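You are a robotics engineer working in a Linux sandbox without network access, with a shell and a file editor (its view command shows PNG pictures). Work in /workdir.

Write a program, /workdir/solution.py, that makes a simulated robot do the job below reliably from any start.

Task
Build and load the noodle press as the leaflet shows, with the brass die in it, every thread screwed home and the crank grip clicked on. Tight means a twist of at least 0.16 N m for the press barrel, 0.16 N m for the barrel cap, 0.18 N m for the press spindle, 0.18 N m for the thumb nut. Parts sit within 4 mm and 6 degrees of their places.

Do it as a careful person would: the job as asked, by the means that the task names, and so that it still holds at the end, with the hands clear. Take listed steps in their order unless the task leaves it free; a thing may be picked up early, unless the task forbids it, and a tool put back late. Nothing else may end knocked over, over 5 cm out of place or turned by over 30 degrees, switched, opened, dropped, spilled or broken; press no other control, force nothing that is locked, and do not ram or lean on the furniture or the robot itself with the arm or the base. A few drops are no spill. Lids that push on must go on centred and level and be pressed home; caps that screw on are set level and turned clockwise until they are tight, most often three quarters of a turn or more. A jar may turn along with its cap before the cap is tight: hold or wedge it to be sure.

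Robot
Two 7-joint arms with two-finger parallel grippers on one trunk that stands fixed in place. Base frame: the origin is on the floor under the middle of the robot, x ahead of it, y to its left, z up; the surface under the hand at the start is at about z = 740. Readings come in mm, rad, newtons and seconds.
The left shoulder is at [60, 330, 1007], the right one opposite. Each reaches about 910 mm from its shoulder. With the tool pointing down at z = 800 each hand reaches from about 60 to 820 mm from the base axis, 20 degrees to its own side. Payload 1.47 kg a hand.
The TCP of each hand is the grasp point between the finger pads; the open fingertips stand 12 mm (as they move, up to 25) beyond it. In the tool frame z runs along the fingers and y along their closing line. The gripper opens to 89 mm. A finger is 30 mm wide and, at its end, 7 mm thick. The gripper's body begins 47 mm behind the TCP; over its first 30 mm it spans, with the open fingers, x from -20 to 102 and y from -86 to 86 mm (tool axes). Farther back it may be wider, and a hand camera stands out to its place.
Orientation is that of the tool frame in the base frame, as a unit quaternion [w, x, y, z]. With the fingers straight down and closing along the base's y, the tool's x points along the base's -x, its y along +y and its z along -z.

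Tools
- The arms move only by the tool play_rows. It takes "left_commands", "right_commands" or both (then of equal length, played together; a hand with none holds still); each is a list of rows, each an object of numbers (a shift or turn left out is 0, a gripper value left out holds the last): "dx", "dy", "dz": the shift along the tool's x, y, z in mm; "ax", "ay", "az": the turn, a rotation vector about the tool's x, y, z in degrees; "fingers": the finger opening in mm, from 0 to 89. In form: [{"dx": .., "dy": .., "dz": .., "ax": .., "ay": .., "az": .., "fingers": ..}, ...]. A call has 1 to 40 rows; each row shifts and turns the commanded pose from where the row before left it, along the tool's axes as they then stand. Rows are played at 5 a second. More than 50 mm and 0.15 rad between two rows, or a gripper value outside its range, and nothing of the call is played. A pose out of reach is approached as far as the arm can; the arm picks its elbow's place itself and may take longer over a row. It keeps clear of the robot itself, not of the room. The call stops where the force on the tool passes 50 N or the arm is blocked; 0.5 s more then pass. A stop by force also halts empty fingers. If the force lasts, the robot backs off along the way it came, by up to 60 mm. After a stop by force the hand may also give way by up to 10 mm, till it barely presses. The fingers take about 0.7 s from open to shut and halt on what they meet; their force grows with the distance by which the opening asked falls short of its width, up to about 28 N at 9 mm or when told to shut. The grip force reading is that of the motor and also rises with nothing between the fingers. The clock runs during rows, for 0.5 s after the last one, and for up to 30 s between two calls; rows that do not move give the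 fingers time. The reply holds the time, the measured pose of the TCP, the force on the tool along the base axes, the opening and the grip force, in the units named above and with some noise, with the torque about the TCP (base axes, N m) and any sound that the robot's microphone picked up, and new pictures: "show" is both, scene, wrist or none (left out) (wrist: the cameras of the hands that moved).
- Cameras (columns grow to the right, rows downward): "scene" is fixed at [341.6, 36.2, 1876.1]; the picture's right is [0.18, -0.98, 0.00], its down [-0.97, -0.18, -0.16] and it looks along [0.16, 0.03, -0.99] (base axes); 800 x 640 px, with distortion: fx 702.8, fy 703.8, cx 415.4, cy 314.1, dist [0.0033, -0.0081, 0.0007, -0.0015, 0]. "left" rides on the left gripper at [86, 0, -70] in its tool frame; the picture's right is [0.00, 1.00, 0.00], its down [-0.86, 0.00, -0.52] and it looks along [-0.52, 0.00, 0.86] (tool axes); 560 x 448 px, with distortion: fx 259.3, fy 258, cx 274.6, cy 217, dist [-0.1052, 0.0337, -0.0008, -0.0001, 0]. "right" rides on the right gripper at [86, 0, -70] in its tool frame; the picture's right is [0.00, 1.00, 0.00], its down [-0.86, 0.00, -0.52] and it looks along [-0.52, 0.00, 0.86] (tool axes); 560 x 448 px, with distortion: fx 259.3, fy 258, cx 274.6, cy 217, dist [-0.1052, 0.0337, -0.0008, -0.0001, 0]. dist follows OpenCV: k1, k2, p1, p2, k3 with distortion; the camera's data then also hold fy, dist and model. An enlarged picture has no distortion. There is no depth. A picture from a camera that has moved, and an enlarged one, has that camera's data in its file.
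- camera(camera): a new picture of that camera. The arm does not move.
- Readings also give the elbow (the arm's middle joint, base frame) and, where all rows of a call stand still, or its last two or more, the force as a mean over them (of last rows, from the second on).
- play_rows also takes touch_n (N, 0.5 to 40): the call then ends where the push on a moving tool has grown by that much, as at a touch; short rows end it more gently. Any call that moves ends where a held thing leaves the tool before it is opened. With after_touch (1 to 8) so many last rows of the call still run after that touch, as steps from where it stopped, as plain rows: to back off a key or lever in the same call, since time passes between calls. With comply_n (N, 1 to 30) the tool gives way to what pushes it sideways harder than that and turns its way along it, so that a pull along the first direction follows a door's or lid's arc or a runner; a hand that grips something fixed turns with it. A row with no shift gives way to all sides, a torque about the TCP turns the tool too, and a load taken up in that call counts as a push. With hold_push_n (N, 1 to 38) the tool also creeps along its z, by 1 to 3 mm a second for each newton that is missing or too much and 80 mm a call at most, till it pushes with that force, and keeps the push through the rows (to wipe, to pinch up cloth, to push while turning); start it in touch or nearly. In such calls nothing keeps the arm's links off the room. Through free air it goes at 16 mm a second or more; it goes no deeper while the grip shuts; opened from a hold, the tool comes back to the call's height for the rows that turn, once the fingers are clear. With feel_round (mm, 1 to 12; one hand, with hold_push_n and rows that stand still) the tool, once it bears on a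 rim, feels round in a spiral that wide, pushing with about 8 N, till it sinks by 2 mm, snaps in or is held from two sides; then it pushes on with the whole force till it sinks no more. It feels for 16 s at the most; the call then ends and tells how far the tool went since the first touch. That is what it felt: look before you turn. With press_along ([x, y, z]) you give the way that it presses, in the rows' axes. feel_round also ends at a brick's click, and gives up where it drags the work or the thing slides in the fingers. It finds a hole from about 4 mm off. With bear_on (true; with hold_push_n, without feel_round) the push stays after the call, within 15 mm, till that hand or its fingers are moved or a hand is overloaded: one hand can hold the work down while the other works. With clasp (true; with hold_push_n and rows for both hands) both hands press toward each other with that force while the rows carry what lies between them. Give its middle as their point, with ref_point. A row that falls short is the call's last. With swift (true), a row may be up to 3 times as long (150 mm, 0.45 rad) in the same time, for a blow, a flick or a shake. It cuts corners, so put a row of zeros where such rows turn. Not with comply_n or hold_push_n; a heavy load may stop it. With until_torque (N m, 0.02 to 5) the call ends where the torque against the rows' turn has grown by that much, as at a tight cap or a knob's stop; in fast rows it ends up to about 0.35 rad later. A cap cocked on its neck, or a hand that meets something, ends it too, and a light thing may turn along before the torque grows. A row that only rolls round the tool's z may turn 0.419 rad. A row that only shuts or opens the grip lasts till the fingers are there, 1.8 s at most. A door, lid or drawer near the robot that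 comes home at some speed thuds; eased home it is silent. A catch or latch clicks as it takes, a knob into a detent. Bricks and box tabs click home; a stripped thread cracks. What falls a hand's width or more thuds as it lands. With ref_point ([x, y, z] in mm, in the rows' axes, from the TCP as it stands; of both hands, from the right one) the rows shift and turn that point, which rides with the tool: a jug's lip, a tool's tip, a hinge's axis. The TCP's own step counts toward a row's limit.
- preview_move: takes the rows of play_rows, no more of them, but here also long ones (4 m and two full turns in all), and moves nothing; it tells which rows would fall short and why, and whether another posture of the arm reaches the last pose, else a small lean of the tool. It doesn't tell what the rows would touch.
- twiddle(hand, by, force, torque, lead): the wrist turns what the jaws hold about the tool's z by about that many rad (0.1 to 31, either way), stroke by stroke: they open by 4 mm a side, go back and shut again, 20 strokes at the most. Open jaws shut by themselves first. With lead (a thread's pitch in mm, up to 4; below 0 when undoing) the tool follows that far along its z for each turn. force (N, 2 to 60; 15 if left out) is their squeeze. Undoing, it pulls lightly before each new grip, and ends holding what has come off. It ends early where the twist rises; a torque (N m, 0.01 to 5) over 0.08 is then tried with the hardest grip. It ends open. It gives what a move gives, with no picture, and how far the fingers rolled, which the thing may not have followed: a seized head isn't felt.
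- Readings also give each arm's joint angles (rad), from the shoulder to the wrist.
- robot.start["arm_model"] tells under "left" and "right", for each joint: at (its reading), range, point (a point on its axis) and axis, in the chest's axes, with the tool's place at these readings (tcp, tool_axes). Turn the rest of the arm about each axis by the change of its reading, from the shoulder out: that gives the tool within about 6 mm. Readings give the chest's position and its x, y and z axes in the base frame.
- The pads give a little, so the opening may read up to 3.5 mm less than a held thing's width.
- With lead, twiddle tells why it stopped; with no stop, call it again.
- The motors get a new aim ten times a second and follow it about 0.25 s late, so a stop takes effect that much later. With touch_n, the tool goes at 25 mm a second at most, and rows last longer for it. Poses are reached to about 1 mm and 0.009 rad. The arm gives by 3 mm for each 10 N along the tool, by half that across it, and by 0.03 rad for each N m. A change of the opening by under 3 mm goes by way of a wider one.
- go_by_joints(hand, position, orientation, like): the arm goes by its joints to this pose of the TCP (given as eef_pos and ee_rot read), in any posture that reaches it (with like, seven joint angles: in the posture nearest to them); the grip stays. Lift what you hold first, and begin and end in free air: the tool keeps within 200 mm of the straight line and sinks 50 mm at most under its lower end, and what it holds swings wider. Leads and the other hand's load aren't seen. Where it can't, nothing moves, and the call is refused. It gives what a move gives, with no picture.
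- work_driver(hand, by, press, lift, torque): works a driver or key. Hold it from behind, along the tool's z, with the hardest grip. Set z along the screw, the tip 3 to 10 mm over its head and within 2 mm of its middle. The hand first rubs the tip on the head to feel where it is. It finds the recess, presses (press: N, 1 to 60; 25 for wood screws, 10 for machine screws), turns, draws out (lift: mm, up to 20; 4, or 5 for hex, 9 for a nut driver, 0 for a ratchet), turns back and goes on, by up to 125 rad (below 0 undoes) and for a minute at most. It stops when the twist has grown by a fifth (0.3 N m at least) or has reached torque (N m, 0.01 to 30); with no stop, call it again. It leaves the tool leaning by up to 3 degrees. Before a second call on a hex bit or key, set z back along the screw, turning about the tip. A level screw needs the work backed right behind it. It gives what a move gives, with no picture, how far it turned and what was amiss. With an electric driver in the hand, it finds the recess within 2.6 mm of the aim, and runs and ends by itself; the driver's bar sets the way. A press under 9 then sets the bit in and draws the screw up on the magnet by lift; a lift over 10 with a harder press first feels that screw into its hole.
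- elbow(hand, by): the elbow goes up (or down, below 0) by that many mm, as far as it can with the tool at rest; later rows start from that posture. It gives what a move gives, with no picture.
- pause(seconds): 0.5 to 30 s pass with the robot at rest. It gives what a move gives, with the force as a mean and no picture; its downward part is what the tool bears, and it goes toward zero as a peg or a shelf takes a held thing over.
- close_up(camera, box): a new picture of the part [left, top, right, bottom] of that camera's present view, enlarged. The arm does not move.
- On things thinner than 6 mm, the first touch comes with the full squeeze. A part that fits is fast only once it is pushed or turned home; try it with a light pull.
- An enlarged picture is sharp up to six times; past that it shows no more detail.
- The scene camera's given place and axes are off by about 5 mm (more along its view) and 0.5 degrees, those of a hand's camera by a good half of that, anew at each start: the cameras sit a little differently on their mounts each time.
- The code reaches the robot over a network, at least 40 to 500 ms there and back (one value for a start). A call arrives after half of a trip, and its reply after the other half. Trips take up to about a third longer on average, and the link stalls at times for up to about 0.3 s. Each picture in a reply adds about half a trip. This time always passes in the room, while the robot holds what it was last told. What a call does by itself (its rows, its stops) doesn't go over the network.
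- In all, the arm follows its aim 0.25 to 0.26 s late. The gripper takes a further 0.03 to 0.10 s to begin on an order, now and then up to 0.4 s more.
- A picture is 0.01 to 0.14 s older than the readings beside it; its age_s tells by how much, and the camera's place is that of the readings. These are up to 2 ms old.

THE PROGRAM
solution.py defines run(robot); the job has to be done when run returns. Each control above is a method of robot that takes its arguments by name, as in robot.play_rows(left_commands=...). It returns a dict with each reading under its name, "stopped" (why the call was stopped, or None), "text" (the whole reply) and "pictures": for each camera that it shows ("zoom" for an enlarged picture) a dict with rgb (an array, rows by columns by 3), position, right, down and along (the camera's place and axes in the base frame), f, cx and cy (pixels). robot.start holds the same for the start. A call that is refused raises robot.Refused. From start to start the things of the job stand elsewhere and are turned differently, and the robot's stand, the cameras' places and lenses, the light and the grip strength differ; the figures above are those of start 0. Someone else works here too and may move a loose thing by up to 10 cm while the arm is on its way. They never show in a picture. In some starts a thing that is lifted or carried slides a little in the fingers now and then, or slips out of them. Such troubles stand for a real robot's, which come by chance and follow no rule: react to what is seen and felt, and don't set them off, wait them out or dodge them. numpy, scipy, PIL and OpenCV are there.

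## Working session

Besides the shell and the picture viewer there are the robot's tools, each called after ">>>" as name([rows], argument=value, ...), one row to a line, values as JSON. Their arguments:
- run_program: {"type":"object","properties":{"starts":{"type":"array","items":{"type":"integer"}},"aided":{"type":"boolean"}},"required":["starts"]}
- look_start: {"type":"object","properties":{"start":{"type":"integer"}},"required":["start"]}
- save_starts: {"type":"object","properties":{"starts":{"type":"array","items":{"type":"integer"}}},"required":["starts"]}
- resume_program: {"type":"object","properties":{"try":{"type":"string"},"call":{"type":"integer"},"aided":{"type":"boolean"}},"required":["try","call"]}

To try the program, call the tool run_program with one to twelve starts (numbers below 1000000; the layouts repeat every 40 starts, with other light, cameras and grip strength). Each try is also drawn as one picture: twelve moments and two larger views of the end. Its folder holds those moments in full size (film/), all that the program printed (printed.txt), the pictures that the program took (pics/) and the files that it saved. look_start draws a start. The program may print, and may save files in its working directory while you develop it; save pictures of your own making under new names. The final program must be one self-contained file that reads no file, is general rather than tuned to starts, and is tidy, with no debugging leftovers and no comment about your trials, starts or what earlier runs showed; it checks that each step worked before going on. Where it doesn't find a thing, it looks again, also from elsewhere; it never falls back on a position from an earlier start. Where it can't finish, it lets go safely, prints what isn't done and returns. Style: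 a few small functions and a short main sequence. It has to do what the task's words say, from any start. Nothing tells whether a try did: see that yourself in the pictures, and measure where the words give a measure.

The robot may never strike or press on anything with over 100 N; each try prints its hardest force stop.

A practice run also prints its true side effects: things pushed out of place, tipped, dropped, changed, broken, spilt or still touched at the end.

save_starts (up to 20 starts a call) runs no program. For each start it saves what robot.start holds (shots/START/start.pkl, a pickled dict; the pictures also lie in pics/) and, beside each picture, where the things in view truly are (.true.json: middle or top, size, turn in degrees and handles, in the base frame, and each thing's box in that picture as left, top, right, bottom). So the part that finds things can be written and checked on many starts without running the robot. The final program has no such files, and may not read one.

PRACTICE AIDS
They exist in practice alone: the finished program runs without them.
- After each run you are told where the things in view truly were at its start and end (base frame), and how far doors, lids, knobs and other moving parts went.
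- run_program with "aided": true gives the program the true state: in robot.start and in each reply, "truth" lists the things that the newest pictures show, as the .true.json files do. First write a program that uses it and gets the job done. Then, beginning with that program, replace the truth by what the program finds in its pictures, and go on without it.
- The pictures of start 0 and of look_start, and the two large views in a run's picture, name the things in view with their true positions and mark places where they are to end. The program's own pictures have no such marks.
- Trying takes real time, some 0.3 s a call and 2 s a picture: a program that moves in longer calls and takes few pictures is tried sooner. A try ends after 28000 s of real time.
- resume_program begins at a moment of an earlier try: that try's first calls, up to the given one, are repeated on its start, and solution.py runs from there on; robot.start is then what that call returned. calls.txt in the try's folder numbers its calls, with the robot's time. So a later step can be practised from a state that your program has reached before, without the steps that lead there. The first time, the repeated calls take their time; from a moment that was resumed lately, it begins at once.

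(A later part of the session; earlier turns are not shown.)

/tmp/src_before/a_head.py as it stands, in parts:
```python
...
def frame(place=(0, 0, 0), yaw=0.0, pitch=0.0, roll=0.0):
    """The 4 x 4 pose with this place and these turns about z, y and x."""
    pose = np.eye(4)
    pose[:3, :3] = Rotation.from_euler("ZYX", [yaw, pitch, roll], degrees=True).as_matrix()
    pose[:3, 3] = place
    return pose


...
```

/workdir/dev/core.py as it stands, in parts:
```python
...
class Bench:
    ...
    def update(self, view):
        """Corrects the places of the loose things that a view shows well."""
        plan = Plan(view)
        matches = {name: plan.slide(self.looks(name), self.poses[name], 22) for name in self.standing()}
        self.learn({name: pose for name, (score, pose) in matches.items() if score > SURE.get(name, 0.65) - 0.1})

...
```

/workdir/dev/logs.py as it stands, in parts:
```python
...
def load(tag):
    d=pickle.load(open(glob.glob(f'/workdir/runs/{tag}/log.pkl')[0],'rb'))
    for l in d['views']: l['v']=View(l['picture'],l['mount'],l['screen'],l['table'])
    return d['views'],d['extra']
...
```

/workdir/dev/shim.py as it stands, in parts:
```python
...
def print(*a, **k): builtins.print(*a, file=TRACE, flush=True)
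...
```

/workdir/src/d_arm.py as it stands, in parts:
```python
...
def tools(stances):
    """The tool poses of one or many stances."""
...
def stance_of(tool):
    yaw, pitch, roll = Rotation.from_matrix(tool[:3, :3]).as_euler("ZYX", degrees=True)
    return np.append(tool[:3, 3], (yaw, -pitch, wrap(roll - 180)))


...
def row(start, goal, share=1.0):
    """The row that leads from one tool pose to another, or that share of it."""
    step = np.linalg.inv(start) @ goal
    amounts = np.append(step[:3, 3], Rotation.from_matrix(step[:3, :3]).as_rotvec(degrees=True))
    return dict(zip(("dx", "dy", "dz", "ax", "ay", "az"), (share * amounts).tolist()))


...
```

```bash
cd /workdir; cat dev/x5.py; for s in 208 53 215 139; do echo "== $s"; sed -n '/^screw.*thumb nut/,$p' runs/036_start$s/trace.txt | grep -vE "JOINTS|took|insert" | cut -c1-210; done; cat runs/*/trace.txt | grep -oE "heard: [a-z ,]+" | sort | uniq -c
```

```text
# lab: crank yaw experiments and toppled parts
def keep(names):
    for n in list(STEPS):
        if n not in names: del STEPS[n]
def yaw_log(bench, arm, what):
    TRUTH.pop(CRANK, None); bench.robot.camera(camera=arm.side)
    if CRANK not in TRUTH: bench.robot.camera(camera='scene')
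    print('YAW', what, f'turned {bench.turned:.1f}', tstr(CRANK), 'spindle', tstr(SPINDLE))
def crank_lab(bench):
    keep(["fine die", BARREL, CAP, SPINDLE, CRANK, NUT])
    persist(bench, get_ready)
    for n in list(STEPS)[:-1]:
        if n == BARREL: persist(bench, look_ahead, list(STEPS)[2:])
        persist(bench, fit, n)
    def putnut(bench): make_room(bench, NUT); put(bench, take(bench, NUT))
    persist(bench, putnut); step = STEPS[NUT]
    arm = grasp_fitted(bench, NUT); yaw_log(bench, arm, 'start')
    turn(bench, arm, step, 30); yaw_log(bench, arm, 'run')
    def true(arm):
        withdraw(bench, arm, NUT); true_crank(bench, arm); yaw_log(bench, arm, 'trued')
        bench.poses[NUT] = seat(bench, arm, NUT, step.seat + (38.2 - bench.turned) * 0.2)
        arm = grasp_fitted(bench, NUT); yaw_log(bench, arm, 'grasped'); return arm
    for cycle in range(6):
        arm = true(arm)
        if cycle == 0:
            for by in (2, 2, 2.5): turn(bench, arm, step, by); yaw_log(bench, arm, 'step')
            arm = true(arm)
        print('tight', turn(bench, arm, step, 20)); yaw_log(bench, arm, 'END')
        grasp(arm, holds(NUT)[0]); turn(bench, arm, step, -8); yaw_log(bench, arm, 'undone')
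        grasp(arm, holds(NUT)[0]); turn(bench, arm, step, 8 - (1.2, 2.2, 0.8)[cycle % 3]); yaw_log(bench, arm, 'again')
def topple(bench, name, tilt, height):
    spot = spare_spots(bench, name)[0]; arm = take(bench, name, spot); relief = bench.relief()
    spots = [s + (random.uniform(0, 100), 0, 0) for s in spare_spots(bench, name)]; random.shuffle(spots)
    for s in spots + [spot]:
        for yaw in random.sample(list(range(-90, 91, 15)), 13):
            pose = resting(SHAPES[name], tools((0, 0, 0, yaw, tilt, 0)) @ arm.load.pose, s + height * UP)
            a = approach(arm, relief, arm.load.stance(pose), (arm.load.width + 14,), 30, arm.load.points())
            if a and relief.clear(apply(pose, points_of(SHAPES[name])) + UP, 12):
                bench.travel(arm, a.hover); arm.move(a.stance, step=15); w = arm.load.width; arm.load = None
                arm.fingers(w + 20); arm.note(arm.robot.play_rows(**{arm.side + '_commands': [{}]}), anew=True); arm.move(a.hover); print('DROPPED', name, 'slant', slant(pose).round(), s.round()); return
    raise Trouble('no drop place')
def fall_lab(names):
    def main(bench):
        persist(bench, get_ready)
        for name, tilt, height in names:
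            persist(bench, topple, name, tilt, height); bench.busy = name
            try:
                def first_look(bench): recover(bench); print('LIES', name, tstr(name), 'thinks', apply(bench.poses[name], middle(SHAPES[name])).round(), slant(bench.poses[name]).round())
                first_look(bench)
                persist(bench, make_room, name, tries=4)
                for arm in bench.arms: bench.park(arm)
                bench.robot.camera(camera='scene'); print('RESULT', name, tstr(name), 'thinks', apply(bench.poses[name], middle(SHAPES[name])).round(), slant(bench.poses[name]).round())
            except Trouble as t:
                print('RESULT FAILED', name, t, tstr(name)); free_hands(bench)
                if name not in bench.poses: return
    return main
def spindle_lab(bench):
    keep(["fine die", BARREL, CAP, SPINDLE])
    persist(bench, get_ready)
    for n in list(STEPS)[:-1]: persist(bench, fit, n)
    persist(bench, topple, SPINDLE, 30, 30); bench.busy = SPINDLE; recover(bench); print('LIES', tstr(SPINDLE))
    persist(bench, fit, SPINDLE); print('RESULT', tstr(SPINDLE))
LAB = {41: crank_lab, 43: crank_lab, 57: crank_lab, 45: spindle_lab, 46: spindle_lab,
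       44: fall_lab([(BARREL, 60, 20), (NUT, 62, 40), (CAP, 62, 120), (BARREL, 45, 60)]),
       48: fall_lab([(DOUGH, 60, 20), (CRANK, 62, 60), (PISTON, 62, 60), (DOUGH, 45, 60)]),
       49: fall_lab([(GRIP, 60, 20), (CAP, 62, 200), (BARREL, 60, 20), (CRANK, -45, 80)]),
       51: fall_lab([(PISTON, 62, 120), (GRIP, 30, 60), (DOUGH, 60, 20), ("fine die", 62, 60)]),
       53: fall_lab([(CAP, 62, 70), (CRANK, 62, 150), (NUT, 62, 10), (PISTON, 62, 200)]),
       56: fall_lab([(CRANK, 62, 100), (BARREL, 30, 100), (GRIP, 10, 100), (CAP, 62, 160)]),
       58: fall_lab([(NUT, 62, 100), (PISTON, 62, 20), (CAP, -45, 150), (GRIP, 45, 10)])}
def run(robot):
    LIMIT[0] = 3000; random.seed(START); drive(robot, LAB[START])
== 208
screw t1215 r1982 #501 thumb nut
   [503 t1278] twiddle by=30.0 [515.0, -50.2, 1073.0] F [0.2, -0.6, -0.2] 42.0 fingers rolled: 18.326 | strokes: 7
   [504 t1348] twiddle by=17.88638596594935 [515.0, -50.2, 1070.2] F [-0.9, 0.1, 0.1] 42.0 fingers rolled: 17.89 | strokes: 7
true_crank t1351 r2194 #506 right [ 515.  -50. 1107.  -65.   -0.    0.]
   [528 t1403] twiddle by=30.0 [514.9, -49.7, 1068.9] F [-0.1, -0.5, 0.5] 41.9 fingers rolled: 2.129 | strokes: 3 | stopped: the twist at the wrist rose to the torque asked for
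 see#68 t1410 is_home thumb nut q0.42 mid[ 515.2  -49.8 1047.5] yaw0 change[0.7 0.2] T[515, -50, 1048] yaw-19 tilt0 z[1040, 1055]
 see#69 t1410 find_crank press crank q0.45 mid[ 519.2  -83.5 1047.5] yaw-83 change[0.8 0.4 6.5] T[519, -84, 1047] yaw-84 tilt0 z[1028, 1067]
take t1410 r2279 #534 crank grip
 see#71 t1425 take crank grip q0.36 mid[ 661.7 -201.9  791. ] yaw93 change[1.3 0.6] T[661, -202, 791] yaw-85 tilt0 z[770, 812]
 see#72 t1446 find_crank press crank q0.50 mid[ 519.1  -83.4 1047.5] yaw-84 change[-0.   0.  -0.1] T[519, -84, 1047] yaw-84 tilt0 z[1028, 1067]
 see#73 t1446 check_load crank grip q0.31 mid[ 523.9 -119.8 1104.6] yaw30 change[2.9] T[524, -120, 1105] yaw-73 tilt0 z[1084, 1126]
   [564 t1461] play_ro touch_n=4 [523.8, -119.0, 1086.0] F [-0.3, -0.6, 2.9] 22.8 heard: snap
click t1462 r2357 #565
   [569 t1468] play_ro touch_n=7 [524.5, -119.1, 1084.0] F [0.2, -0.4, 0.5] 22.3 stopped in row 3 (right hand): TOUCH; the commanded pose now lies on the row's line, as far along as t
 see#74 t1476 is_home crank grip q0.52 mid[ 524. -119. 1061.] yaw0 change[0.8 0.2] T[524, -119, 1061] yaw-72 tilt0 z[1040, 1082]
The press is built and loaded.
END ran t1483 r2393 events 1 BAD crank[5 0 0]t0 grip[9 1 0]t0 (2) crank yaw -83.0
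== 53
screw t1082 r1760 #480 thumb nut
   [482 t1145] twiddle by=30.0 [514.6, -50.8, 1070.7] F [-0.2, 0.3, -0.3] 44.4 fingers rolled: 18.326 | strokes: 7
   [483 t1204] twiddle by=17.88638596594935 [514.8, -49.6, 1067.4] F [-0.4, 0.6, 0.2] 44.4 fingers rolled: 15.708 | strokes: 6
   [484 t1227] twiddle by=2.178385965949351 [515.2, -51.0, 1067.0] F [-0.1, 1.2, -0.6] 44.4 fingers rolled: 2.182 | strokes: 3
true_crank t1230 r2004 #486 right [ 515.  -51. 1107.  -66.    1.    1.]
   [515 t1291] twiddle by=30.0 [515.2, -50.3, 1069.1] F [0.2, 0.0, -0.3] 43.8 fingers rolled: 1.484 | strokes: 3 | stopped: the twist at the wrist rose to the torque asked for
 see#57 t1299 is_home thumb nut q0.36 mid[ 515.2  -50.  1047.5] yaw-0 change[ 0.4 -0.1] T[515, -50, 1048] yaw-54 tilt0 z[1040, 1055]
 see#58 t1299 find_crank press crank q0.42 mid[ 511.6  -83.9 1047.5] yaw-97 change[ 0.8 -0.2 -6.6] T[511, -84, 1047] yaw-97 tilt0 z[1028, 1067]
take t1299 r2095 #521 crank grip
 see#60 t1316 take crank grip q0.42 mid[ 630.5 -207.9  791. ] yaw70 change[0.6 0.2] T[630, -208, 791] yaw-109 tilt0 z[770, 812]
 see#61 t1341 find_crank press crank q0.47 mid[ 511.3  -84.1 1047.5] yaw-97 change[-0.  -0.2 -0.4] T[511, -84, 1047] yaw-97 tilt0 z[1028, 1067]
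 see#62 t1341 check_load crank grip q0.36 mid[ 507.5 -119.1 1105.5] yaw30 change[2.9] T[508, -119, 1105] yaw-89 tilt1 z[1084, 1127]
   [553 t1356] play_ro touch_n=4 [506.7, -119.6, 1085.4] F [0.3, 1.4, 0.6] 22.6 heard: snap | stopped in row 32 (right hand): TOUCH; the commanded pose now lies on the row's line, as far along as 
click t1358 r2168 #555
   [559 t1364] play_ro touch_n=7 [506.9, -120.3, 1085.2] F [-1.1, 1.1, 0.7] 22.7 stopped in row 3 (right hand): TOUCH; the commanded pose now lies on the row's line, as far along as t
 see#63 t1373 is_home crank grip q0.49 mid[ 507.9 -119.5 1061. ] yaw0 change[1.  0.3] T[508, -120, 1061] yaw-88 tilt0 z[1040, 1082]
The press is built and loaded.
END ran t1380 r2212 events 0 BAD grip[-7  0  0]t0 (1) crank yaw -96.0
== 215
screw t1516 r2495 #627 thumb nut
   [629 t1580] twiddle by=30.0 [564.9, 0.2, 1071.8] F [0.5, 0.5, -0.4] 43.8 fingers rolled: 18.326 | strokes: 7
   [630 t1641] twiddle by=17.88638596594935 [564.8, 0.2, 1069.9] F [0.7, 0.3, -0.4] 41.7 fingers rolled: 15.882 | strokes: 6
   [631 t1662] twiddle by=2.0043859659493517 [564.5, -0.0, 1070.1] F [-0.6, 0.6, 0.6] 42.1 fingers rolled: 2.007 | strokes: 2
true_crank t1665 r2814 #633 right [ 564.    0. 1080. -124.   -0.    1.]
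   [653 t1725] twiddle by=30.0 [564.8, -0.7, 1068.2] F [0.0, 0.8, -0.6] 44.6 fingers rolled: 1.466 | strokes: 3 | stopped: the twist at the wrist rose to the torque asked for
 see#79 t1733 is_home thumb nut q0.40 mid[ 564.3    0.1 1047.5] yaw-0 change[-0.1 -0.4] T[565, 0, 1048] yaw169 tilt0 z[1040, 1055]
 see#80 t1733 find_crank press crank q0.47 mid[ 561.5  -33.5 1047.5] yaw-95 change[ 0.2 -0.1 -5.3] T[562, -34, 1047] yaw-95 tilt0 z[1028, 1067]
take t1733 r2933 #659 crank grip
 see#82 t1761 take crank grip q0.42 mid[ 658.1 -229.2  791. ] yaw65 change[-0.1 -0.1] T[657, -229, 791] yaw-113 tilt0 z[770, 812]
 see#83 t1780 find_crank press crank q0.49 mid[ 561.9  -34.2 1047.5] yaw-94 change[-0.1 -0.7  0.8] T[562, -34, 1047] yaw-95 tilt0 z[1028, 1067]
 see#84 t1780 check_load crank grip q0.40 mid[ 558.5  -69.7 1105. ] yaw15 change[3.2] T[558, -70, 1105] yaw-108 tilt0 z[1084, 1126]
   [692 t1798] play_ro touch_n=4 [559.4, -69.6, 1085.3] F [1.7, 0.2, -0.6] 22.7 heard: snap | stopped in row 33 (right hand): TOUCH; the commanded pose now lies on the row's line, as far along as 
click t1800 r3043 #694
   [698 t1807] play_ro touch_n=7 [559.0, -69.7, 1086.2] F [0.1, 1.4, 1.4] 22.7 stopped in row 3 (right hand): TOUCH; the commanded pose now lies on the row's line, as far along as t
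 see#85 t1816 is_home crank grip q0.50 mid[ 559.3  -69.8 1061. ] yaw0 change[0.3 0.3] T[559, -70, 1061] yaw-108 tilt0 z[1040, 1082]
The press is built and loaded.
END ran t1823 r3078 events 2 BAD grip[-6  0  0]t0 (1) crank yaw -96.0
== 139
screw t1038 r1748 #524 thumb nut
   [537 t1115] twiddle by=30.0 [564.8, -100.6, 1072.5] F [-0.9, 0.0, -0.1] 44.6 fingers rolled: 18.5 | strokes: 7
   [538 t1176] twiddle by=17.712385965949352 [564.7, -99.7, 1070.7] F [0.2, -0.3, -0.3] 44.6 fingers rolled: 15.708 | strokes: 6
   [539 t1196] twiddle by=2.0043859659493517 [564.5, -99.9, 1070.8] F [-0.2, -0.1, 0.0] 44.6 fingers rolled: 2.007 | strokes: 2
true_crank t1199 r1975 #541 right [ 564. -100. 1107. -124.    0.    1.]
   [563 t1251] twiddle by=30.0 [564.7, -99.5, 1068.7] F [0.0, 0.3, -0.6] 43.9 fingers rolled: 2.217 | strokes: 3 | stopped: the twist at the wrist rose to the torque asked for
 see#59 t1258 is_home thumb nut q0.37 mid[ 564.6 -100.5 1047.5] yaw0 change[ 0.5 -0.5] T[565, -100, 1048] yaw135 tilt0 z[1040, 1055]
 see#60 t1258 find_crank press crank q0.44 mid[ 563.1 -134.3 1047.5] yaw-92 change[-0.1 -0.2 -1.5] T[564, -134, 1047] yaw-92 tilt0 z[1028, 1067]
take t1258 r2051 #569 crank grip
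 see#62 t1272 take crank grip q0.55 mid[ 665.9 -266.8  791. ] yaw78 change[-0.6  0.1] T[666, -266, 791] yaw-102 tilt0 z[770, 812]
 see#63 t1292 find_crank press crank q0.51 mid[ 563.  -134.4 1047.5] yaw-92 change[-0.  -0.1 -0. ] T[564, -134, 1047] yaw-92 tilt0 z[1028, 1067]
 see#64 t1292 check_load crank grip q0.54 mid[ 562.1 -171.  1104. ] yaw15 change[1.8] T[563, -171, 1105] yaw-90 tilt0 z[1084, 1126]
   [599 t1304] play_ro touch_n=4 [562.6, -169.8, 1085.3] F [0.9, 0.4, 1.2] 22.7 heard: snap | stopped in row 33 (right hand): TOUCH; the commanded pose now lies on the row's line, as far along as 
click t1305 r2109 #601
!! the grip did not click on
Trying again, because the grip did not click on.
recover t1318 r2140 #609
look_for t1324 r2159 #612 crank grip
 locate#69 t1351 crank grip q0.59 from[ 562. -170. 1061.] mid[ 563.5 -170.1 1061.6] slant1 (6s) T[564, -170, 1061] yaw-89 tilt0 z[1040, 1082]
click t1351 r2196 #624
   [641 t1381] play_ro touch_n=7 [563.2, -170.5, 1085.8] F [-1.2, 0.1, 0.6] 22.7 stopped in row 3 (right hand): TOUCH; the commanded pose now lies on the row's line, as far along as t
 see#70 t1389 is_home crank grip q0.52 mid[ 564.6 -170.1 1061. ] yaw0 change[2.5 0.3] T[565, -170, 1061] yaw-88 tilt0 z[1040, 1082]
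The press is built and loaded.
END ran t1395 r2256 events 1 GOOD crank yaw -90.0
      1 heard: pop
      5 heard: snap
     14 heard: snap 
     18 heard: thud
      1 heard: thud 
```

```bash
cd /workdir; grep -h "is_home catch bowl" runs/0[23]*/trace.txt | sed -E 's/.*(q[0-9.]+).*change(\[[^]]*\]) (T\[[^]]*\]).*/\1 \2 \3/' | awk '{printf "%s | ", $0} NR%3==0{print ""}'; echo; for f in runs/0[23]*/trace.txt; do if grep -q "^click" $f; then echo -n "$(grep -c 'snap' $f) "; fi; done
```

```text
q0.38 [ 1.2 -2.8] T[566, 98, 783] | q0.41 [-1.2 -1.4] T[515, -51, 783] | q0.46 [ 0.5 -3.2] T[565, -3, 783] | 
q0.42 [1.9 1.1] T[516, -100, 783] | q0.42 [-0.3 -0.6] T[516, -100, 783] | q0.49 [ 0.2 -0.8] T[517, 50, 783] | 
q0.43 [ 1.1 -0. ] T[516, -50, 783] | q0.48 [0.8 0.1] T[517, -50, 783] | q0.42 [ 0.5 -3. ] T[566, -1, 783] | 
q0.42 [1.1 0.1] T[567, 100, 783] | q0.39 [-0.5 -0.6] T[517, -100, 783] | q0.42 [ 0.4 -0.6] T[517, -50, 783] | 
q0.45 [-0.3 -2.7] T[516, -2, 783] | q0.42 [-0.  -0.6] T[516, -50, 783] | q0.41 [-0.  -0.4] T[567, 0, 783] | 
q0.43 [-0.2 -0.7] T[517, 50, 783] | q0.45 [ 0.7 -0.5] T[566, -100, 783] | q0.49 [0.4 0. ] T[517, 0, 783] | 
q0.42 [ 1.  -1.8] T[566, 0, 783] | q0.42 [-0.6  0.5] T[516, 1, 783] | q0.39 [1.3 2.2] T[516, -100, 783] | 
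q0.42 [-0.2 -1.1] T[517, 49, 783] | q0.39 [-0.5 -0.2] T[566, -100, 783] | q0.39 [1. 2.] T[516, -99, 783] | 
q0.49 [2.4 0.1] T[567, -50, 783] | q0.39 [ 0.9 -0.8] T[517, -50, 783] | q0.41 [1.  0.2] T[566, -1, 783] | 
q0.50 [2.5 0.1] T[567, 0, 783] | q0.41 [-2.3 -3.2] T[514, -3, 783] | q0.42 [ 1.  -0.3] T[516, 50, 783] | 
q0.41 [0.4 0.4] T[566, 100, 783] | q0.47 [ 1.4 -0.5] T[517, -50, 783] | 
1 1 1 1 1 1 1 1 1 1 1 1 2 1 1 1 1 0 1 
```

```bash
cd /workdir; for f in runs/03*/trace.txt runs/02*/trace.txt; do s=$(grep "is_home press spindle" $f | tail -1 | grep -oE "T\[.*" | grep -oE "yaw-?[0-9]+"); c=$(grep "find_crank" $f | tail -1 | grep -oE "T\[.*" | grep -oE "yaw-?[0-9]+"); [ -n "$c" ] && echo "$f spindle $s crank $c"; done; grep -h YAW runs/031_start41/trace.txt | cut -c1-170 | head -24; ls shots | tr '\n' ' '
```

```text
runs/036_start123/trace.txt spindle yaw-146 crank yaw-94
runs/036_start124/trace.txt spindle yaw-130 crank yaw-92
runs/036_start139/trace.txt spindle yaw-139 crank yaw-92
runs/036_start166/trace.txt spindle yaw-81 crank yaw-97
runs/036_start178/trace.txt spindle yaw-116 crank yaw-93
runs/036_start208/trace.txt spindle yaw-129 crank yaw-84
runs/036_start215/trace.txt spindle yaw-153 crank yaw-95
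runs/036_start217/trace.txt spindle yaw-117 crank yaw-93
runs/036_start42/trace.txt spindle yaw-135 crank yaw-90
runs/036_start53/trace.txt spindle yaw-152 crank yaw-97
runs/027_start1/trace.txt spindle yaw-148 crank yaw-95
runs/027_start46/trace.txt spindle yaw-92 crank yaw-89
runs/028_start81/trace.txt spindle yaw-89 crank yaw-88
runs/029_start43/trace.txt spindle yaw-155 crank yaw-84
runs/029_start45/trace.txt spindle yaw-116 crank yaw-98
runs/029_start49/trace.txt spindle yaw-131 crank yaw-87
runs/029_start54/trace.txt spindle yaw-143 crank yaw-91
runs/029_start55/trace.txt spindle yaw-159 crank yaw-89
runs/029_start57/trace.txt spindle yaw-117 crank yaw-94
runs/029_start59/trace.txt spindle yaw-130 crank yaw-92
YAW start turned 0.0 T[516, -86, 1044] yaw-90 tilt8 z[1019, 1070] spindle T[515, -50, 1001] yaw-89 tilt0 z[948, 1055]
YAW run turned 30.0 T[514, -85, 1046] yaw-92 tilt4 z[1023, 1068] spindle T[515, -50, 1001] yaw-89 tilt0 z[948, 1055]
YAW trued turned 30.0 T[515, -85, 1046] yaw-91 tilt4 z[1023, 1069] spindle T[515, -50, 1001] yaw-89 tilt0 z[948, 1055]
YAW grasped turned 30.0 T[515, -85, 1046] yaw-91 tilt4 z[1023, 1069] spindle T[515, -50, 1001] yaw-89 tilt0 z[948, 1055]
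YAW step turned 32.0 T[515, -85, 1046] yaw-91 tilt3 z[1024, 1068] spindle T[515, -50, 1001] yaw-89 tilt0 z[948, 1055]
YAW step turned 34.0 T[514, -85, 1046] yaw-91 tilt2 z[1025, 1068] spindle T[515, -50, 1001] yaw-89 tilt0 z[948, 1055]
YAW step turned 36.5 T[514, -84, 1047] yaw-92 tilt1 z[1027, 1067] spindle T[515, -50, 1001] yaw-89 tilt0 z[948, 1055]
YAW trued turned 36.5 T[515, -84, 1047] yaw-91 tilt1 z[1027, 1067] spindle T[515, -50, 1001] yaw-89 tilt0 z[948, 1055]
YAW grasped turned 36.5 T[515, -84, 1047] yaw-91 tilt1 z[1027, 1067] spindle T[515, -50, 1001] yaw-89 tilt0 z[948, 1055]
YAW END turned 38.6 T[515, -84, 1047] yaw-91 tilt0 z[1028, 1067] spindle T[515, -50, 1001] yaw-89 tilt0 z[948, 1055]
YAW undone turned 30.6 T[548, -46, 1052] yaw6 tilt0 z[1033, 1072] spindle T[515, -50, 1006] yaw8 tilt0 z[953, 1060]
YAW again turned 37.5 T[546, -63, 1048] yaw-23 tilt0 z[1029, 1068] spindle T[515, -50, 1002] yaw-21 tilt0 z[949, 1056]
YAW trued turned 37.5 T[546, -63, 1048] yaw-23 tilt0 z[1029, 1068] spindle T[515, -50, 1002] yaw-21 tilt0 z[949, 1056]
YAW grasped turned 37.5 T[546, -63, 1048] yaw-23 tilt0 z[1028, 1068] spindle T[515, -50, 1002] yaw-21 tilt0 z[949, 1056]
YAW END turned 38.9 T[515, -84, 1047] yaw-91 tilt0 z[1028, 1067] spindle T[515, -50, 1001] yaw-89 tilt0 z[948, 1055]
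YAW undone turned 30.9 T[548, -47, 1052] yaw5 tilt0 z[1033, 1072] spindle T[515, -50, 1006] yaw7 tilt0 z[953, 1060]
YAW again turned 36.7 T[543, -31, 1049] yaw33 tilt0 z[1029, 1068] spindle T[515, -50, 1003] yaw35 tilt0 z[949, 1056]
YAW trued turned 36.7 T[543, -31, 1049] yaw33 tilt0 z[1029, 1068] spindle T[515, -50, 1003] yaw35 tilt0 z[949, 1056]
YAW grasped turned 36.7 T[543, -31, 1049] yaw34 tilt0 z[1029, 1068] spindle T[515, -50, 1003] yaw36 tilt0 z[949, 1056]
YAW END turned 38.9 T[515, -84, 1047] yaw-91 tilt0 z[1028, 1067] spindle T[515, -50, 1001] yaw-89 tilt0 z[948, 1055]
YAW undone turned 30.9 T[548, -46, 1052] yaw7 tilt0 z[1033, 1072] spindle T[515, -50, 1006] yaw9 tilt0 z[953, 1060]
YAW again turned 38.0 T[539, -74, 1048] yaw-46 tilt0 z[1028, 1067] spindle T[515, -50, 1002] yaw-44 tilt0 z[948, 1055]
YAW trued turned 38.0 T[539, -74, 1048] yaw-46 tilt0 z[1028, 1067] spindle T[515, -50, 1002] yaw-44 tilt0 z[948, 1055]
YAW grasped turned 38.0 T[539, -74, 1048] yaw-46 tilt0 z[1028, 1067] spindle T[515, -50, 1002] yaw-44 tilt0 z[948, 1055]
0 1 10 11 12 120 121 122 123 124 125 126 127 128 129 13 130 131 132 133 134 135 136 137 138 139 14 15 16 160 161 162 163 164 165 166 167 168 169 17 170 171 172 173 174 175 176 177 178 179 18 19 2 200 201 202 203 204 205 206 207 208 209 210 211 212 213 214 215 216 217 218 219 3 4 40 41 42 43 44 45 46 47 48 49 5 50 51 52 53 54 55 56 57 58 59 6 7 8 9 
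```

```bash
cd /workdir; cat > dev/yaws.py <<'E'
import pickle,sys
for s in sys.argv[1:]:
    d=pickle.load(open(f'/workdir/runs/{s}/log.pkl','rb'))
    out=[];last=None
    for v in d['views']:
        t=v['truth']; sp=t.get('press spindle'); c=t.get('press crank')
        if sp and c and c['centre'][2]>1020 and c['centre'][2]<1060:
            cur=(round(sp['yaw']),round(c['yaw']),c['tilt'])
            if cur!=last: out.append(f"t{v['t']:.0f}:{cur}")
            last=cur
    print(s,*out)
E
python dev/yaws.py $(cd runs; ls -d 036_start{123,124,139,166,178,208,215,217,42,53,211}); sed -n 495,530p runs/036_start208/calls.txt | cut -c1-260
```

```text
036_start123 t1177:(-146, -90, 8) t1447:(-148, -94, 0) t1511:(-148, -93, 0)
036_start124 t912:(-130, -88, 11) t1179:(-132, -92, 0) t1251:(-131, -91, 0)
036_start139 t989:(-139, -90, 10) t1258:(-140, -92, 0) t1324:(-138, -90, 0)
036_start166 t1063:(-81, -91, 10) t1349:(-87, -97, 0) t1423:(-86, -97, 0)
036_start178 t1133:(-116, -91, 8) t1421:(-118, -93, 0)
036_start208 t1169:(-129, -88, 10) t1410:(-122, -84, 0) t1476:(-122, -83, 0)
036_start211 t1011:(-104, -90, 13) t1232:(-104, -94, 1) t1293:(-104, -93, 1) t1358:(-104, -92, 1)
036_start215 t1452:(-153, -90, 13) t1733:(-159, -95, 0) t1816:(-159, -96, 0)
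036_start217 t979:(-117, -91, 8) t1239:(-118, -93, 0) t1316:(-117, -92, 0)
036_start42 t1151:(-135, -90, 13) t1420:(-134, -90, 0)
036_start53 t1030:(-152, -90, 8) t1299:(-158, -97, 0) t1373:(-158, -96, 0)
495 1206.7 s play_rows
496 1207.8 s play_rows
497 1208.0 s close_up
498 1209.7 s play_rows
499 1212.7 s play_rows
500 1213.6 s play_rows
501 1214.7 s play_rows
502 1215.8 s play_rows
503 1278.3 s twiddle
504 1347.8 s twiddle
505 1349.5 s play_rows
506 1350.8 s play_rows
507 1352.1 s play_rows
508 1357.7 s play_rows
509 1358.8 s play_rows
510 1359.9 s play_rows
511 1363.4 s play_rows
512 1364.5 s play_rows
513 1365.6 s play_rows
514 1366.7 s play_rows
515 1367.8 s play_rows
516 1370.6 s play_rows
517 1371.7 s play_rows
518 1373.4 s play_rows
519 1375.2 s play_rows
520 1378.0 s play_rows
521 1379.0 s play_rows
522 1381.6 s play_rows
523 1382.7 s play_rows
524 1383.8 s play_rows
525 1384.9 s play_rows
526 1386.1 s play_rows
527 1387.2 s play_rows
528 1402.7 s twiddle
529 1404.2 s play_rows
530 1405.5 s play_rows
```

```bash
cd /workdir; cat > dev/yaws.py <<'E'
import pickle,sys
for s in sys.argv[1:]:
    d=pickle.load(open(f'/workdir/runs/{s}/log.pkl','rb'))
    out=[];last=None
    for v in d['views']:
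        t=v['truth']
        cur=tuple(round(t[n]['yaw'],1) if n in t and t[n]['centre'][2]>h else None for n,h in (('press barrel',890),('barrel cap',945),('press spindle',990),('press crank',1020)))
        if cur!=last and cur[0] is not None: out.append(f"t{v['t']:.0f}:{cur}".replace(', None','').replace('.0',''))
        last=cur
    print(s[4:],*out[1:])
print(t['press spindle'])
E
python dev/yaws.py $(cd runs; ls -d 036_start{123,124,139,166,178,208,215,217,42,53}); ls runs/036_start208; grep -E "twiddle" runs/036_start208/trace.txt runs/036_start166/trace.txt | cut -c1-220
```

```text
start123 t742:(146) t917:(146, 152) t988:(146, 145) t1022:(146, 145, -103) t1124:(146, 145, -146) t1155:(146, 145, -146, -90) t1447:(146, 145, -148, -94) t1511:(146, 145, -148, -93)
start124 t465:(149) t606:(149, 45) t718:(149, 45, -90) t861:(149, 45, -130) t894:(149, 45, -130, -90) t912:(149, 45, -130, -88) t1179:(149, 45, -132, -92) t1251:(149, 45, -131, -91)
start139 t578:(-32) t716:(-32, 173) t801:(-32, 171) t831:(-32, 171, -90) t933:(-32, 171, -139) t961:(-32, 171, -139, -90) t1258:(-32, 171, -140, -92) t1324:(-32, 171, -138, -90)
start166 t560:(-178) t749:(-178, -88) t890:(-178, -88, -44) t1009:(-178, -88, -81) t1044:(-178, -88, -81, -90) t1063:(-178, -88, -81, -91) t1349:(-178, -88, -87, -97) t1423:(-178, -88, -86, -97)
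start178 t662:(-143) t796:(-143, -48) t898:(-143, -48, -74) t998:(-143, -48, -116) t1110:(-143, -48, -116, -90) t1133:(-143, -48, -116, -91) t1421:(-143, -48, -118, -93)
start208 t702:(140) t866:(140, 159) t996:(140, 159, -73) t1112:(140, 159, -129) t1144:(140, 159, -129, -90) t1169:(140, 159, -129, -88) t1410:(140, 159, -122, -84) t1476:(140, 159, -122, -83)
start215 t980:(-147) t1157:(-147, -172) t1244:(-147, -171) t1277:(-147, -171, -103) t1389:(-147, -172, -153) t1431:(-147, -172, -153, -90) t1733:(-147, -172, -159, -95) t1816:(-147, -172, -159, -96)
start217 t545:(-7) t693:(-7, -167) t813:(-7, -167, -74) t917:(-7, -167, -117) t955:(-7, -167, -117, -90) t979:(-7, -167, -117, -91) t1239:(-7, -166, -118, -93) t1316:(-7, -166, -117, -92)
start42 t548:(14) t734:(14, 60) t843:(14, 60, -89) t970:(14, 60, -135) t1128:(14, 60, -135, -89) t1151:(14, 60, -135, -90) t1420:(14, 60, -134, -90)
start53 t558:(-68) t734:(-68, -101) t817:(-68, -100) t870:(-68, -100, -104) t978:(-68, -101, -152) t1009:(-68, -101, -152, -90) t1299:(-68, -101, -158, -97) t1373:(-68, -101, -158, -96)
{'name': 'press spindle', 'centre': [515.0, -50.0, 1001.0], 'size': [26.0, 26.0, 107.0], 'yaw': -158.0, 'tilt': 0, 'foot_top_z': [948.0, 1055.0]}
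calls.txt
film
film.png
log.pkl
pics
printed.txt
solution.py
trace.txt
runs/036_start208/trace.txt:   [273 t693] twiddle by=21.707963267948966 [515.7, -49.8, 944.2] F [-0.2, -0.2, -0.5] 67.4 fingers rolled: 8.762 | strokes: 5 | stopped: the twist at the wrist rose to the torque asked for
runs/036_start208/trace.txt:   [394 t957] twiddle by=21.707963267948966 [515.2, -50.5, 965.4] F [0.1, 0.1, 0.7] 76.6 fingers rolled: 12.898 | strokes: 7 | stopped: the twist at the wrist rose to the torque asked for
runs/036_start208/trace.txt:   [431 t1073] twiddle by=30.0 [515.4, -50.2, 1037.4] F [0.4, 0.3, 0.2] 38.3 fingers rolled: 18.326 | strokes: 7
runs/036_start208/trace.txt:   [432 t1106] twiddle by=15.948333882308141 [516.2, -49.3, 1037.0] F [0.0, 0.1, 0.4] 38.7 fingers rolled: 3.211 | strokes: 4 | stopped: the twist at the wrist rose to the torque asked for
runs/036_start208/trace.txt:   [503 t1278] twiddle by=30.0 [515.0, -50.2, 1073.0] F [0.2, -0.6, -0.2] 42.0 fingers rolled: 18.326 | strokes: 7
runs/036_start208/trace.txt:   [504 t1348] twiddle by=17.88638596594935 [515.0, -50.2, 1070.2] F [-0.9, 0.1, 0.1] 42.0 fingers rolled: 17.89 | strokes: 7
runs/036_start208/trace.txt:   [528 t1403] twiddle by=30.0 [514.9, -49.7, 1068.9] F [-0.1, -0.5, 0.5] 41.9 fingers rolled: 2.129 | strokes: 3 | stopped: the twist at the wrist rose to the torque asked for
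runs/036_start208/trace.txt:JOINTS [  -1.    -1.2   -0.8    0.7   -1.1    0.4   -2.7 -452.5] [  1.4   1.    0.7   2.6   0.5   2.1   2.7 438.9] {'play_rows': 480, 'go_by_joints': 16, 'camera': 32, 'elbow': 3, 'close_up': 
runs/036_start166/trace.txt:   [241 t553] twiddle by=21.707963267948966 [514.8, -100.3, 942.9] F [-0.6, -0.4, 0.1] 67.2 fingers rolled: 9.756 | strokes: 6 | stopped: the twist at the wrist rose to the torque asked for
runs/036_start166/trace.txt:   [376 t846] twiddle by=21.707963267948966 [515.2, -100.0, 965.0] F [-0.2, 0.1, 0.1] 76.8 fingers rolled: 12.898 | strokes: 7 | stopped: the twist at the wrist rose to the torque asked for
runs/036_start166/trace.txt:   [414 t968] twiddle by=30.0 [514.5, -100.3, 1035.9] F [0.1, -0.5, 0.7] 38.5 fingers rolled: 18.326 | strokes: 7
runs/036_start166/trace.txt:   [415 t1002] twiddle by=15.948333882308141 [514.9, -99.8, 1033.5] F [-0.3, -0.4, 0.7] 38.7 fingers rolled: 3.386 | strokes: 4 | stopped: the twist at the wrist rose to the torque asked for
runs/036_start166/trace.txt:   [495 t1201] twiddle by=30.0 [514.7, -100.2, 1073.8] F [-0.3, 0.0, -0.3] 42.0 fingers rolled: 18.5 | strokes: 7
runs/036_start166/trace.txt:   [496 t1271] twiddle by=17.712385965949352 [515.0, -99.5, 1070.5] F [-0.4, -1.2, 0.8] 42.0 fingers rolled: 17.715 | strokes: 7
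runs/036_start166/trace.txt:   [529 t1341] twiddle by=30.0 [515.0, -99.9, 1068.4] F [0.2, 0.7, 0.5] 41.8 fingers rolled: 2.199 | strokes: 3 | stopped: the twist at the wrist rose to the torque asked for
runs/036_start166/trace.txt:JOINTS [  -1.3   -1.2   -0.6    1.    -1.     0.4   -2.5 -425.9] [  1.2   1.1   1.    2.5   0.4   2.1   2.8 471.5] {'play_rows': 550, 'go_by_joints': 12, 'camera': 28, 'elbow': 3, 'close_up': 
```

```bash
cd /workdir; cat > solution.py <<'E'
import numpy as np
def look(robot, what, cam='right'):
    r = robot.camera(camera=cam); T = {t['name']: t for t in r['truth']}
    if 'press spindle' not in T or 'press crank' not in T:
        r = robot.camera(camera='scene'); T.update({t['name']: t for t in r['truth']})
    print(what, {n.split()[-1]: (T[n]['yaw'], T[n]['tilt']) for n in ('barrel cap', 'press spindle', 'press crank', 'thumb nut') if n in T})
def run(robot):
    print({k: v for k, v in robot.start.items() if k.startswith('right')})
    look(robot, 'before')
    for i in range(4):
        r = robot.twiddle(hand='right', by=30.0, force=20, torque=0.3, lead=1.25)
        print([l for l in r['text'].split('\n') if not l.startswith(('left', 'chest', 'truth', 'right_j', 'right_el'))])
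        look(robot, 'after')
E
```

```text
(no output)
```

>>> resume_program(try="036_start208", call=527, aided=true)

```text
start 208: the program ran to its end; ended at 1257 s after 9 calls; force stops 0; side effects: none; picture: runs/037_start208/film.png
truly, at the start (base frame, mm): catch bowl middle [400.0, 144.0, 763.0], turned 37.0 degrees; fine die middle [637.0, -37.0, 747.0], turned -84.0 degrees; slotted die middle [616.0, 75.0, 747.0], turned -135.0 degrees; coarse die middle [619.0, 244.0, 747.0], turned 27.0 degrees; rice dough middle [640.0, -354.0, 769.0], turned 173.0 degrees; press piston middle [490.0, -427.0, 755.0], turned 84.0 degrees; press crank middle [380.0, -147.0, 759.0], turned 150.0 degrees; press barrel middle [734.0, 149.0, 792.0], turned -10.0 degrees; barrel cap middle [723.0, -11.0, 754.0], turned 175.0 degrees; press spindle middle [654.0, -117.0, 799.0], turned -85.0 degrees; thumb nut middle [598.0, -469.0, 747.0], turned -28.0 degrees; crank grip middle [661.0, -202.0, 791.0], turned -85.0 degrees; dough saucer middle [490.0, -280.0, 747.0], turned -90.0 degrees; spindle rack middle [658.0, -162.0, 761.0], turned -85.0 degrees
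truly, at the end (base frame, mm): catch bowl middle [517.0, -50.0, 783.0], turned -20.0 degrees; fine die middle [515.0, -50.0, 852.0], turned -26.0 degrees; slotted die middle [515.0, 63.0, 762.0], turned -60.0 degrees; coarse die middle [516.0, -166.0, 762.0], turned -93.0 degrees; rice dough middle [515.0, -50.0, 888.0], turned -159.0 degrees; press crank middle [381.0, -147.0, 759.0], turned 149.0 degrees; press barrel middle [515.0, -50.0, 898.0], turned 139.0 degrees; barrel cap middle [515.0, -50.0, 953.0], turned 156.0 degrees; press spindle middle [515.0, -50.0, 1001.0], turned -153.0 degrees; thumb nut middle [598.0, -469.0, 747.0], turned -28.0 degrees; crank grip middle [661.0, -202.0, 791.0], turned -85.0 degrees; spindle rack middle [658.0, -162.0, 761.0], turned -85.0 degrees; dough saucer middle [490.0, -280.0, 747.0], turned -90.0 degrees
{'right_eef_pos': [510.4, -50.4, 1108.8], 'right_ee_rot': [0.011, 0.609, 0.793, -0.004], 'right_ft_force': [-0.5, -0.5, 0.1], 'right_mean force': [-0.23, -0.24, 0.16], 'right_ft_torque': [-0.02, 0.0, 0.0], 'right_opening': 0.1, 'right_grasp_force': 16.3, 'right_joint angles': [0.222, 0.218, 0.41, 1.382, -0.11, 1.56, -1.206], 'right_elbow': [162.5, -284.0, 1286.0], "right joints allow a turn about the tool's z of": [4.363, -1.92]}
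before {'cap': (156.0, 0), 'spindle': (-153.0, 0), 'crank': (149.0, 0), 'nut': (-28.0, 0)}
['time: 1248.6', 'right_eef_pos: [510.4, -50.3, 1108.8]', 'right_ee_rot: [0.011, 0.609, 0.793, -0.004]', 'right_ft_force: [-0.8, -0.9, 1.1]', 'right_mean force: [0.09, 0.12, 0.16]', 'right_ft_torque: [-0.02, 0.03, -0.01]', 'right_opening: 0.1', 'right_grasp_force: 16.2', 'fingers rolled: 0.0', 'strokes: 0', 'stopped: the jaws are shut, and hold nothing']
after {'cap': (156.0, 0), 'spindle': (-153.0, 0), 'crank': (149.0, 0), 'nut': (-28.0, 0)}
['time: 1251.2', 'right_eef_pos: [510.4, -50.4, 1108.8]', 'right_ee_rot: [0.011, 0.609, 0.793, -0.004]', 'right_ft_force: [0.0, 0.1, -0.5]', 'right_mean force: [0.1, 0.1, 0.08]', 'right_ft_torque: [-0.01, -0.01, -0.02]', 'right_opening: 0.1', 'right_grasp_force: 16.6', 'fingers rolled: 0.0', 'strokes: 0', 'stopped: the jaws are shut, and hold nothing']
after {'cap': (156.0, 0), 'spindle': (-153.0, 0), 'crank': (149.0, 0), 'nut': (-28.0, 0)}
['time: 1253.7', 'right_eef_pos: [510.4, -50.3, 1108.8]', 'right_ee_rot: [0.011, 0.609, 0.793, -0.004]', 'right_ft_force: [-0.4, 0.0, -0.4]', 'right_mean force: [0.12, 0.13, 0.04]', 'right_ft_torque: [0.01, -0.02, -0.03]', 'right_opening: 0.1', 'right_grasp_force: 16.4', 'fingers rolled: 0.0', 'strokes: 0', 'stopped: the jaws are shut, and hold nothing']
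after {'cap': (156.0, 0), 'spindle': (-153.0, 0), 'crank': (149.0, 0), 'nut': (-28.0, 0)}
['time: 1256.2', 'right_eef_pos: [510.4, -50.3, 1108.8]', 'right_ee_rot: [0.011, 0.609, 0.793, -0.004]', 'right_ft_force: [-0.1, 0.0, 0.0]', 'right_mean force: [0.09, -0.08, -0.27]', 'right_ft_torque: [0.01, 0.0, 0.01]', 'right_opening: 0.1', 'right_grasp_force: 16.4', 'fingers rolled: 0.0', 'strokes: 0', 'stopped: the jaws are shut, and hold nothing']
after {'cap': (156.0, 0), 'spindle': (-153.0, 0), 'crank': (149.0, 0), 'nut': (-28.0, 0)}
```

```bash
cd /workdir; cat > dev/lab1.py <<'E'
def look(robot, cam='right'):
    r = robot.camera(camera=cam); T = {t['name']: t for t in r['truth']}
    return ' '.join(f"{n.split()[-1]} {T[n]['yaw']:.0f}" for n in ('barrel cap', 'press spindle') if n in T)
def tool_of(r):
    t = frame(r['right_eef_pos']); t[:3, :3] = Rotation.from_quat(np.roll(r['right_ee_rot'], -1)).as_matrix(); return t
def go(robot, goal, n=6):
    r = robot.play_rows(right_commands=[{}])
    return robot.play_rows(right_commands=[row(tool_of(r), tools(np.array(goal, float)), 1 / n)] * n + [{}, {}])
def run(robot):
    robot.play_rows(right_commands=[{'fingers': 40}])
    yaw = stance_of(tool_of(robot.start))[3]
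    for z in (1108, 1108, 1036, 1036): r = go(robot, (515, -50, z, yaw, 0, 0))
    robot.play_rows(right_commands=[{'fingers': 0}])
    def roll(by, n):
        out = []
        for i in range(n):
            r = robot.play_rows(right_commands=[{'az': by}, {}, {}, {}, {}])
            out.append(f"{stance_of(tool_of(r))[3] - yaw:.1f}:{r['right_ft_torque'][2]:.2f}" + ('!' + r['text'].split('heard:')[1][:12] if 'heard' in r['text'] else ''))
        print('roll', by, *out, look(robot))
    print(look(robot))
    roll(-1, 6); roll(-1, 6); roll(-2, 6); roll(2, 6); roll(1, 6); roll(1, 6); roll(1, 6); roll(1, 6); roll(2, 6); roll(2, 6)
    robot.play_rows(right_commands=[{'fingers': 40}]); print(look(robot))
    for tq in (0.3, 0.4, 0.5, 0.6, 0.8, 1.0, 1.3):
        r = robot.twiddle(hand='right', by=3, force=20, torque=tq, lead=4)
        print(tq, [l for l in r['text'].split('\n') if not l.startswith(('left', 'chest', 'truth', 'right', 'time'))], look(robot))
E
cat src/a_head.py src/b_shapes.py src/c_vision.py src/d_arm.py dev/lab1.py > solution.py
```

```text
(no output)
```

>>> resume_program(try="036_start208", call=527, aided=true)

```text
start 208: the program ran to its end; ended at 1493 s after 97 calls; force stops 0; side effects: none; picture: runs/038_start208/film.png
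truly, at the start (base frame, mm): catch bowl middle [400.0, 144.0, 763.0], turned 37.0 degrees; fine die middle [637.0, -37.0, 747.0], turned -84.0 degrees; slotted die middle [616.0, 75.0, 747.0], turned -135.0 degrees; coarse die middle [619.0, 244.0, 747.0], turned 27.0 degrees; rice dough middle [640.0, -354.0, 769.0], turned 173.0 degrees; press piston middle [490.0, -427.0, 755.0], turned 84.0 degrees; press crank middle [380.0, -147.0, 759.0], turned 150.0 degrees; press barrel middle [734.0, 149.0, 792.0], turned -10.0 degrees; barrel cap middle [723.0, -11.0, 754.0], turned 175.0 degrees; press spindle middle [654.0, -117.0, 799.0], turned -85.0 degrees; thumb nut middle [598.0, -469.0, 747.0], turned -28.0 degrees; crank grip middle [661.0, -202.0, 791.0], turned -85.0 degrees; dough saucer middle [490.0, -280.0, 747.0], turned -90.0 degrees; spindle rack middle [658.0, -162.0, 761.0], turned -85.0 degrees
truly, at the end (base frame, mm): catch bowl middle [517.0, -50.0, 783.0], turned -20.0 degrees; slotted die middle [515.0, 63.0, 762.0], turned -60.0 degrees; coarse die middle [516.0, -166.0, 762.0], turned -93.0 degrees; press crank middle [381.0, -147.0, 759.0], turned 149.0 degrees; press barrel middle [515.0, -50.0, 898.0], turned 139.0 degrees; barrel cap middle [515.0, -50.0, 953.0], turned 155.0 degrees; press spindle middle [515.0, -50.0, 1001.0], turned -155.0 degrees; thumb nut middle [598.0, -469.0, 747.0], turned -28.0 degrees; crank grip middle [661.0, -202.0, 791.0], turned -85.0 degrees; spindle rack middle [658.0, -162.0, 761.0], turned -85.0 degrees; dough saucer middle [490.0, -280.0, 747.0], turned -90.0 degrees
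cap 156 spindle -153
roll -1 0.9:-0.05 1.9:-0.01 3.0:-0.04 4.0:-0.06 4.8:-0.04 6.2:-0.08 cap 156 spindle -147
roll -1 7.0:-0.07 7.9:-0.06 9.0:-0.06 10.2:-0.09 11.3:-0.05 12.1:-0.07 cap 156 spindle -141
roll -2 14.3:-0.07 16.1:-0.05 18.2:-0.04 19.9:0.01 22.1:-0.02 24.4:-0.06 cap 156 spindle -128
roll 2 22.4:0.17 20.5:0.21 18.6:0.18 16.5:0.17 14.4:0.26 12.8:0.20 cap 156 spindle -137
roll 1 11.6:0.22 10.6:0.20 9.8:0.21 8.6:0.20 7.5:0.22 6.6:0.23 cap 156 spindle -142
roll 1 5.7:0.27 4.7:0.23 3.4:0.25 2.8:0.28 1.6:0.25 0.9:0.24 cap 156 spindle -147
roll 1 -0.3:0.26 -1.5:0.27 -2.1:0.27 -3.2:0.28 -4.4:0.30 -5.1:0.27 cap 155 spindle -152
roll 1 -6.0:0.31 -7.4:0.30 -8.3:0.32 -9.3:0.29 -9.9:0.43 -11.5:0.30 cap 155 spindle -155
roll 2 -13.2:0.34 -15.4:0.25 -17.1:0.26 -19.2:0.28 -21.3:0.16 -23.5:0.15 cap 155 spindle -155
roll 2 -25.3:0.17 -27.4:0.14 -29.7:0.12 -31.8:0.00 -33.3:0.09 -35.3:0.23 cap 155 spindle -155
cap 156 spindle -155
0.3 ['fingers rolled: 0.017', 'strokes: 2', 'stopped: the twist at the wrist rose to the torque asked for'] cap 156 spindle -155
0.4 ['fingers rolled: 0.506', 'strokes: 2', 'stopped: the twist at the wrist rose to the torque asked for'] cap 156 spindle -155
0.5 ['fingers rolled: 3.002', 'strokes: 3'] cap 155 spindle -155
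0.6 ['fingers rolled: 3.002', 'strokes: 3'] cap 155 spindle -155
0.8 ['fingers rolled: 3.002', 'strokes: 3'] cap 155 spindle -155
1.0 ['fingers rolled: 3.002', 'strokes: 2'] cap 155 spindle -155
1.3 ['fingers rolled: 3.002', 'strokes: 3'] cap 155 spindle -155
```

```bash
cd /workdir; sed -n 8,26p runs/036_start208/trace.txt | cut -c1-220; grep -h "^!!" runs/0[23]*/trace.txt | sed -E 's/(slotted|coarse|fine) die|catch bowl|press [a-z]+|rice dough|barrel cap|thumb nut|crank grip/X/; s/left|right/S/' | cut -c1-70 | sort | uniq -c | sort -rn
```

```text
insert t302 r665 #92 left [514.  64. 913.  75.   0.   0.]
   [99 t314] play_ro touch_n=4 [514.6, 63.8, 782.6] F [-0.3, 0.5, 0.8] 51.8 stopped in row 11 (left hand): TOUCH; the commanded pose now lies on the row's line, as far along as t
  inserted True [514.7  64.  755.3] aim [514.4  64.2 755.5] J [ 0.7  0.5 -0.2  2.   0.1  0.7  1.7]
 see#22 t325 is_home slotted die q0.59 mid[513.9  63.2 762. ] yaw-0 change[-0.5 -1. ] T[515, 64, 762] yaw-60 tilt0 z[755, 769]
take t325 r702 #106 coarse die
 see#24 t340 take coarse die q0.53 mid[620.2 243.7 747. ] yaw0 change[-1.8 -0.3] T[619, 244, 747] yaw27 tilt0 z[740, 754]
  took left [622. 244. 799.   0. -15.   0.] 51.4 J [ 0.3  0.7 -0.2  1.5  0.2  1.2  0. ]
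 see#25 t364 check_load coarse die q0.55 mid[ 513.8 -165.2  891.8] yaw-120 change[2.9] T[514, -165, 892] yaw-93 tilt0 z[885, 899]
insert t364 r760 #131 left [ 513. -167.  916. -120.  -15.    0.]
  inserted True [ 514.9 -166.   755. ] aim [ 513.9 -165.8  755.5] J [ 0.8  1.   0.2  1.  -0.4  1.3 -1. ]
!! the left arm has no free way
Trying again, because the left arm has no free way.
recover t376 r779 #137
look_for t387 r835 #140 coarse die
 locate#30 t426 coarse die q0.55 from[ 515. -167.  767.] mid[ 515.3 -165.4  761.9] slant2 (24s) T[515, -165, 762] yaw-93 tilt0 z[755, 769]
 see#31 t440 is_home coarse die q0.48 mid[ 515. -165.  762.] yaw0 change[0.4 0.1] T[515, -165, 762] yaw-93 tilt0 z[755, 769]
take t440 r920 #155 catch bowl
 see#33 t461 take catch bowl q0.41 mid[401.5 142.4 763. ] yaw0 change[ 1.  -0.4] T[400, 144, 763] yaw37 tilt0 z[740, 786]
  took left [376.  98. 833. -30.   0.  13.] 7.5 J [ 0.5  0.   0.2  2.5 -0.3  0.8  0.5]
     74 !! the S arm has no free way
     19 !! the X slipped out of the fingers
     19 !! the X is nowhere to be seen
     16 !! the S arm was stopped: out of reach
     14 !! the X is out of the hands' reach
     11 !! the X slipped out of the fingers (test)
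      8 !! the X is not where it was
      6 !! the S camera did not see the stand well
      5 !! there is no room for the X
      5 !! the S arm was stopped: stopped in row 3 (left hand): the held thing
      3 !! the grip did not click on
      2 !! the X does not sit S
      1 !! the fingers met something beside the X
      1 !! the X does not go in
      1 !! the X can't be set aside
      1 !! the X can't be put down as it is held
```

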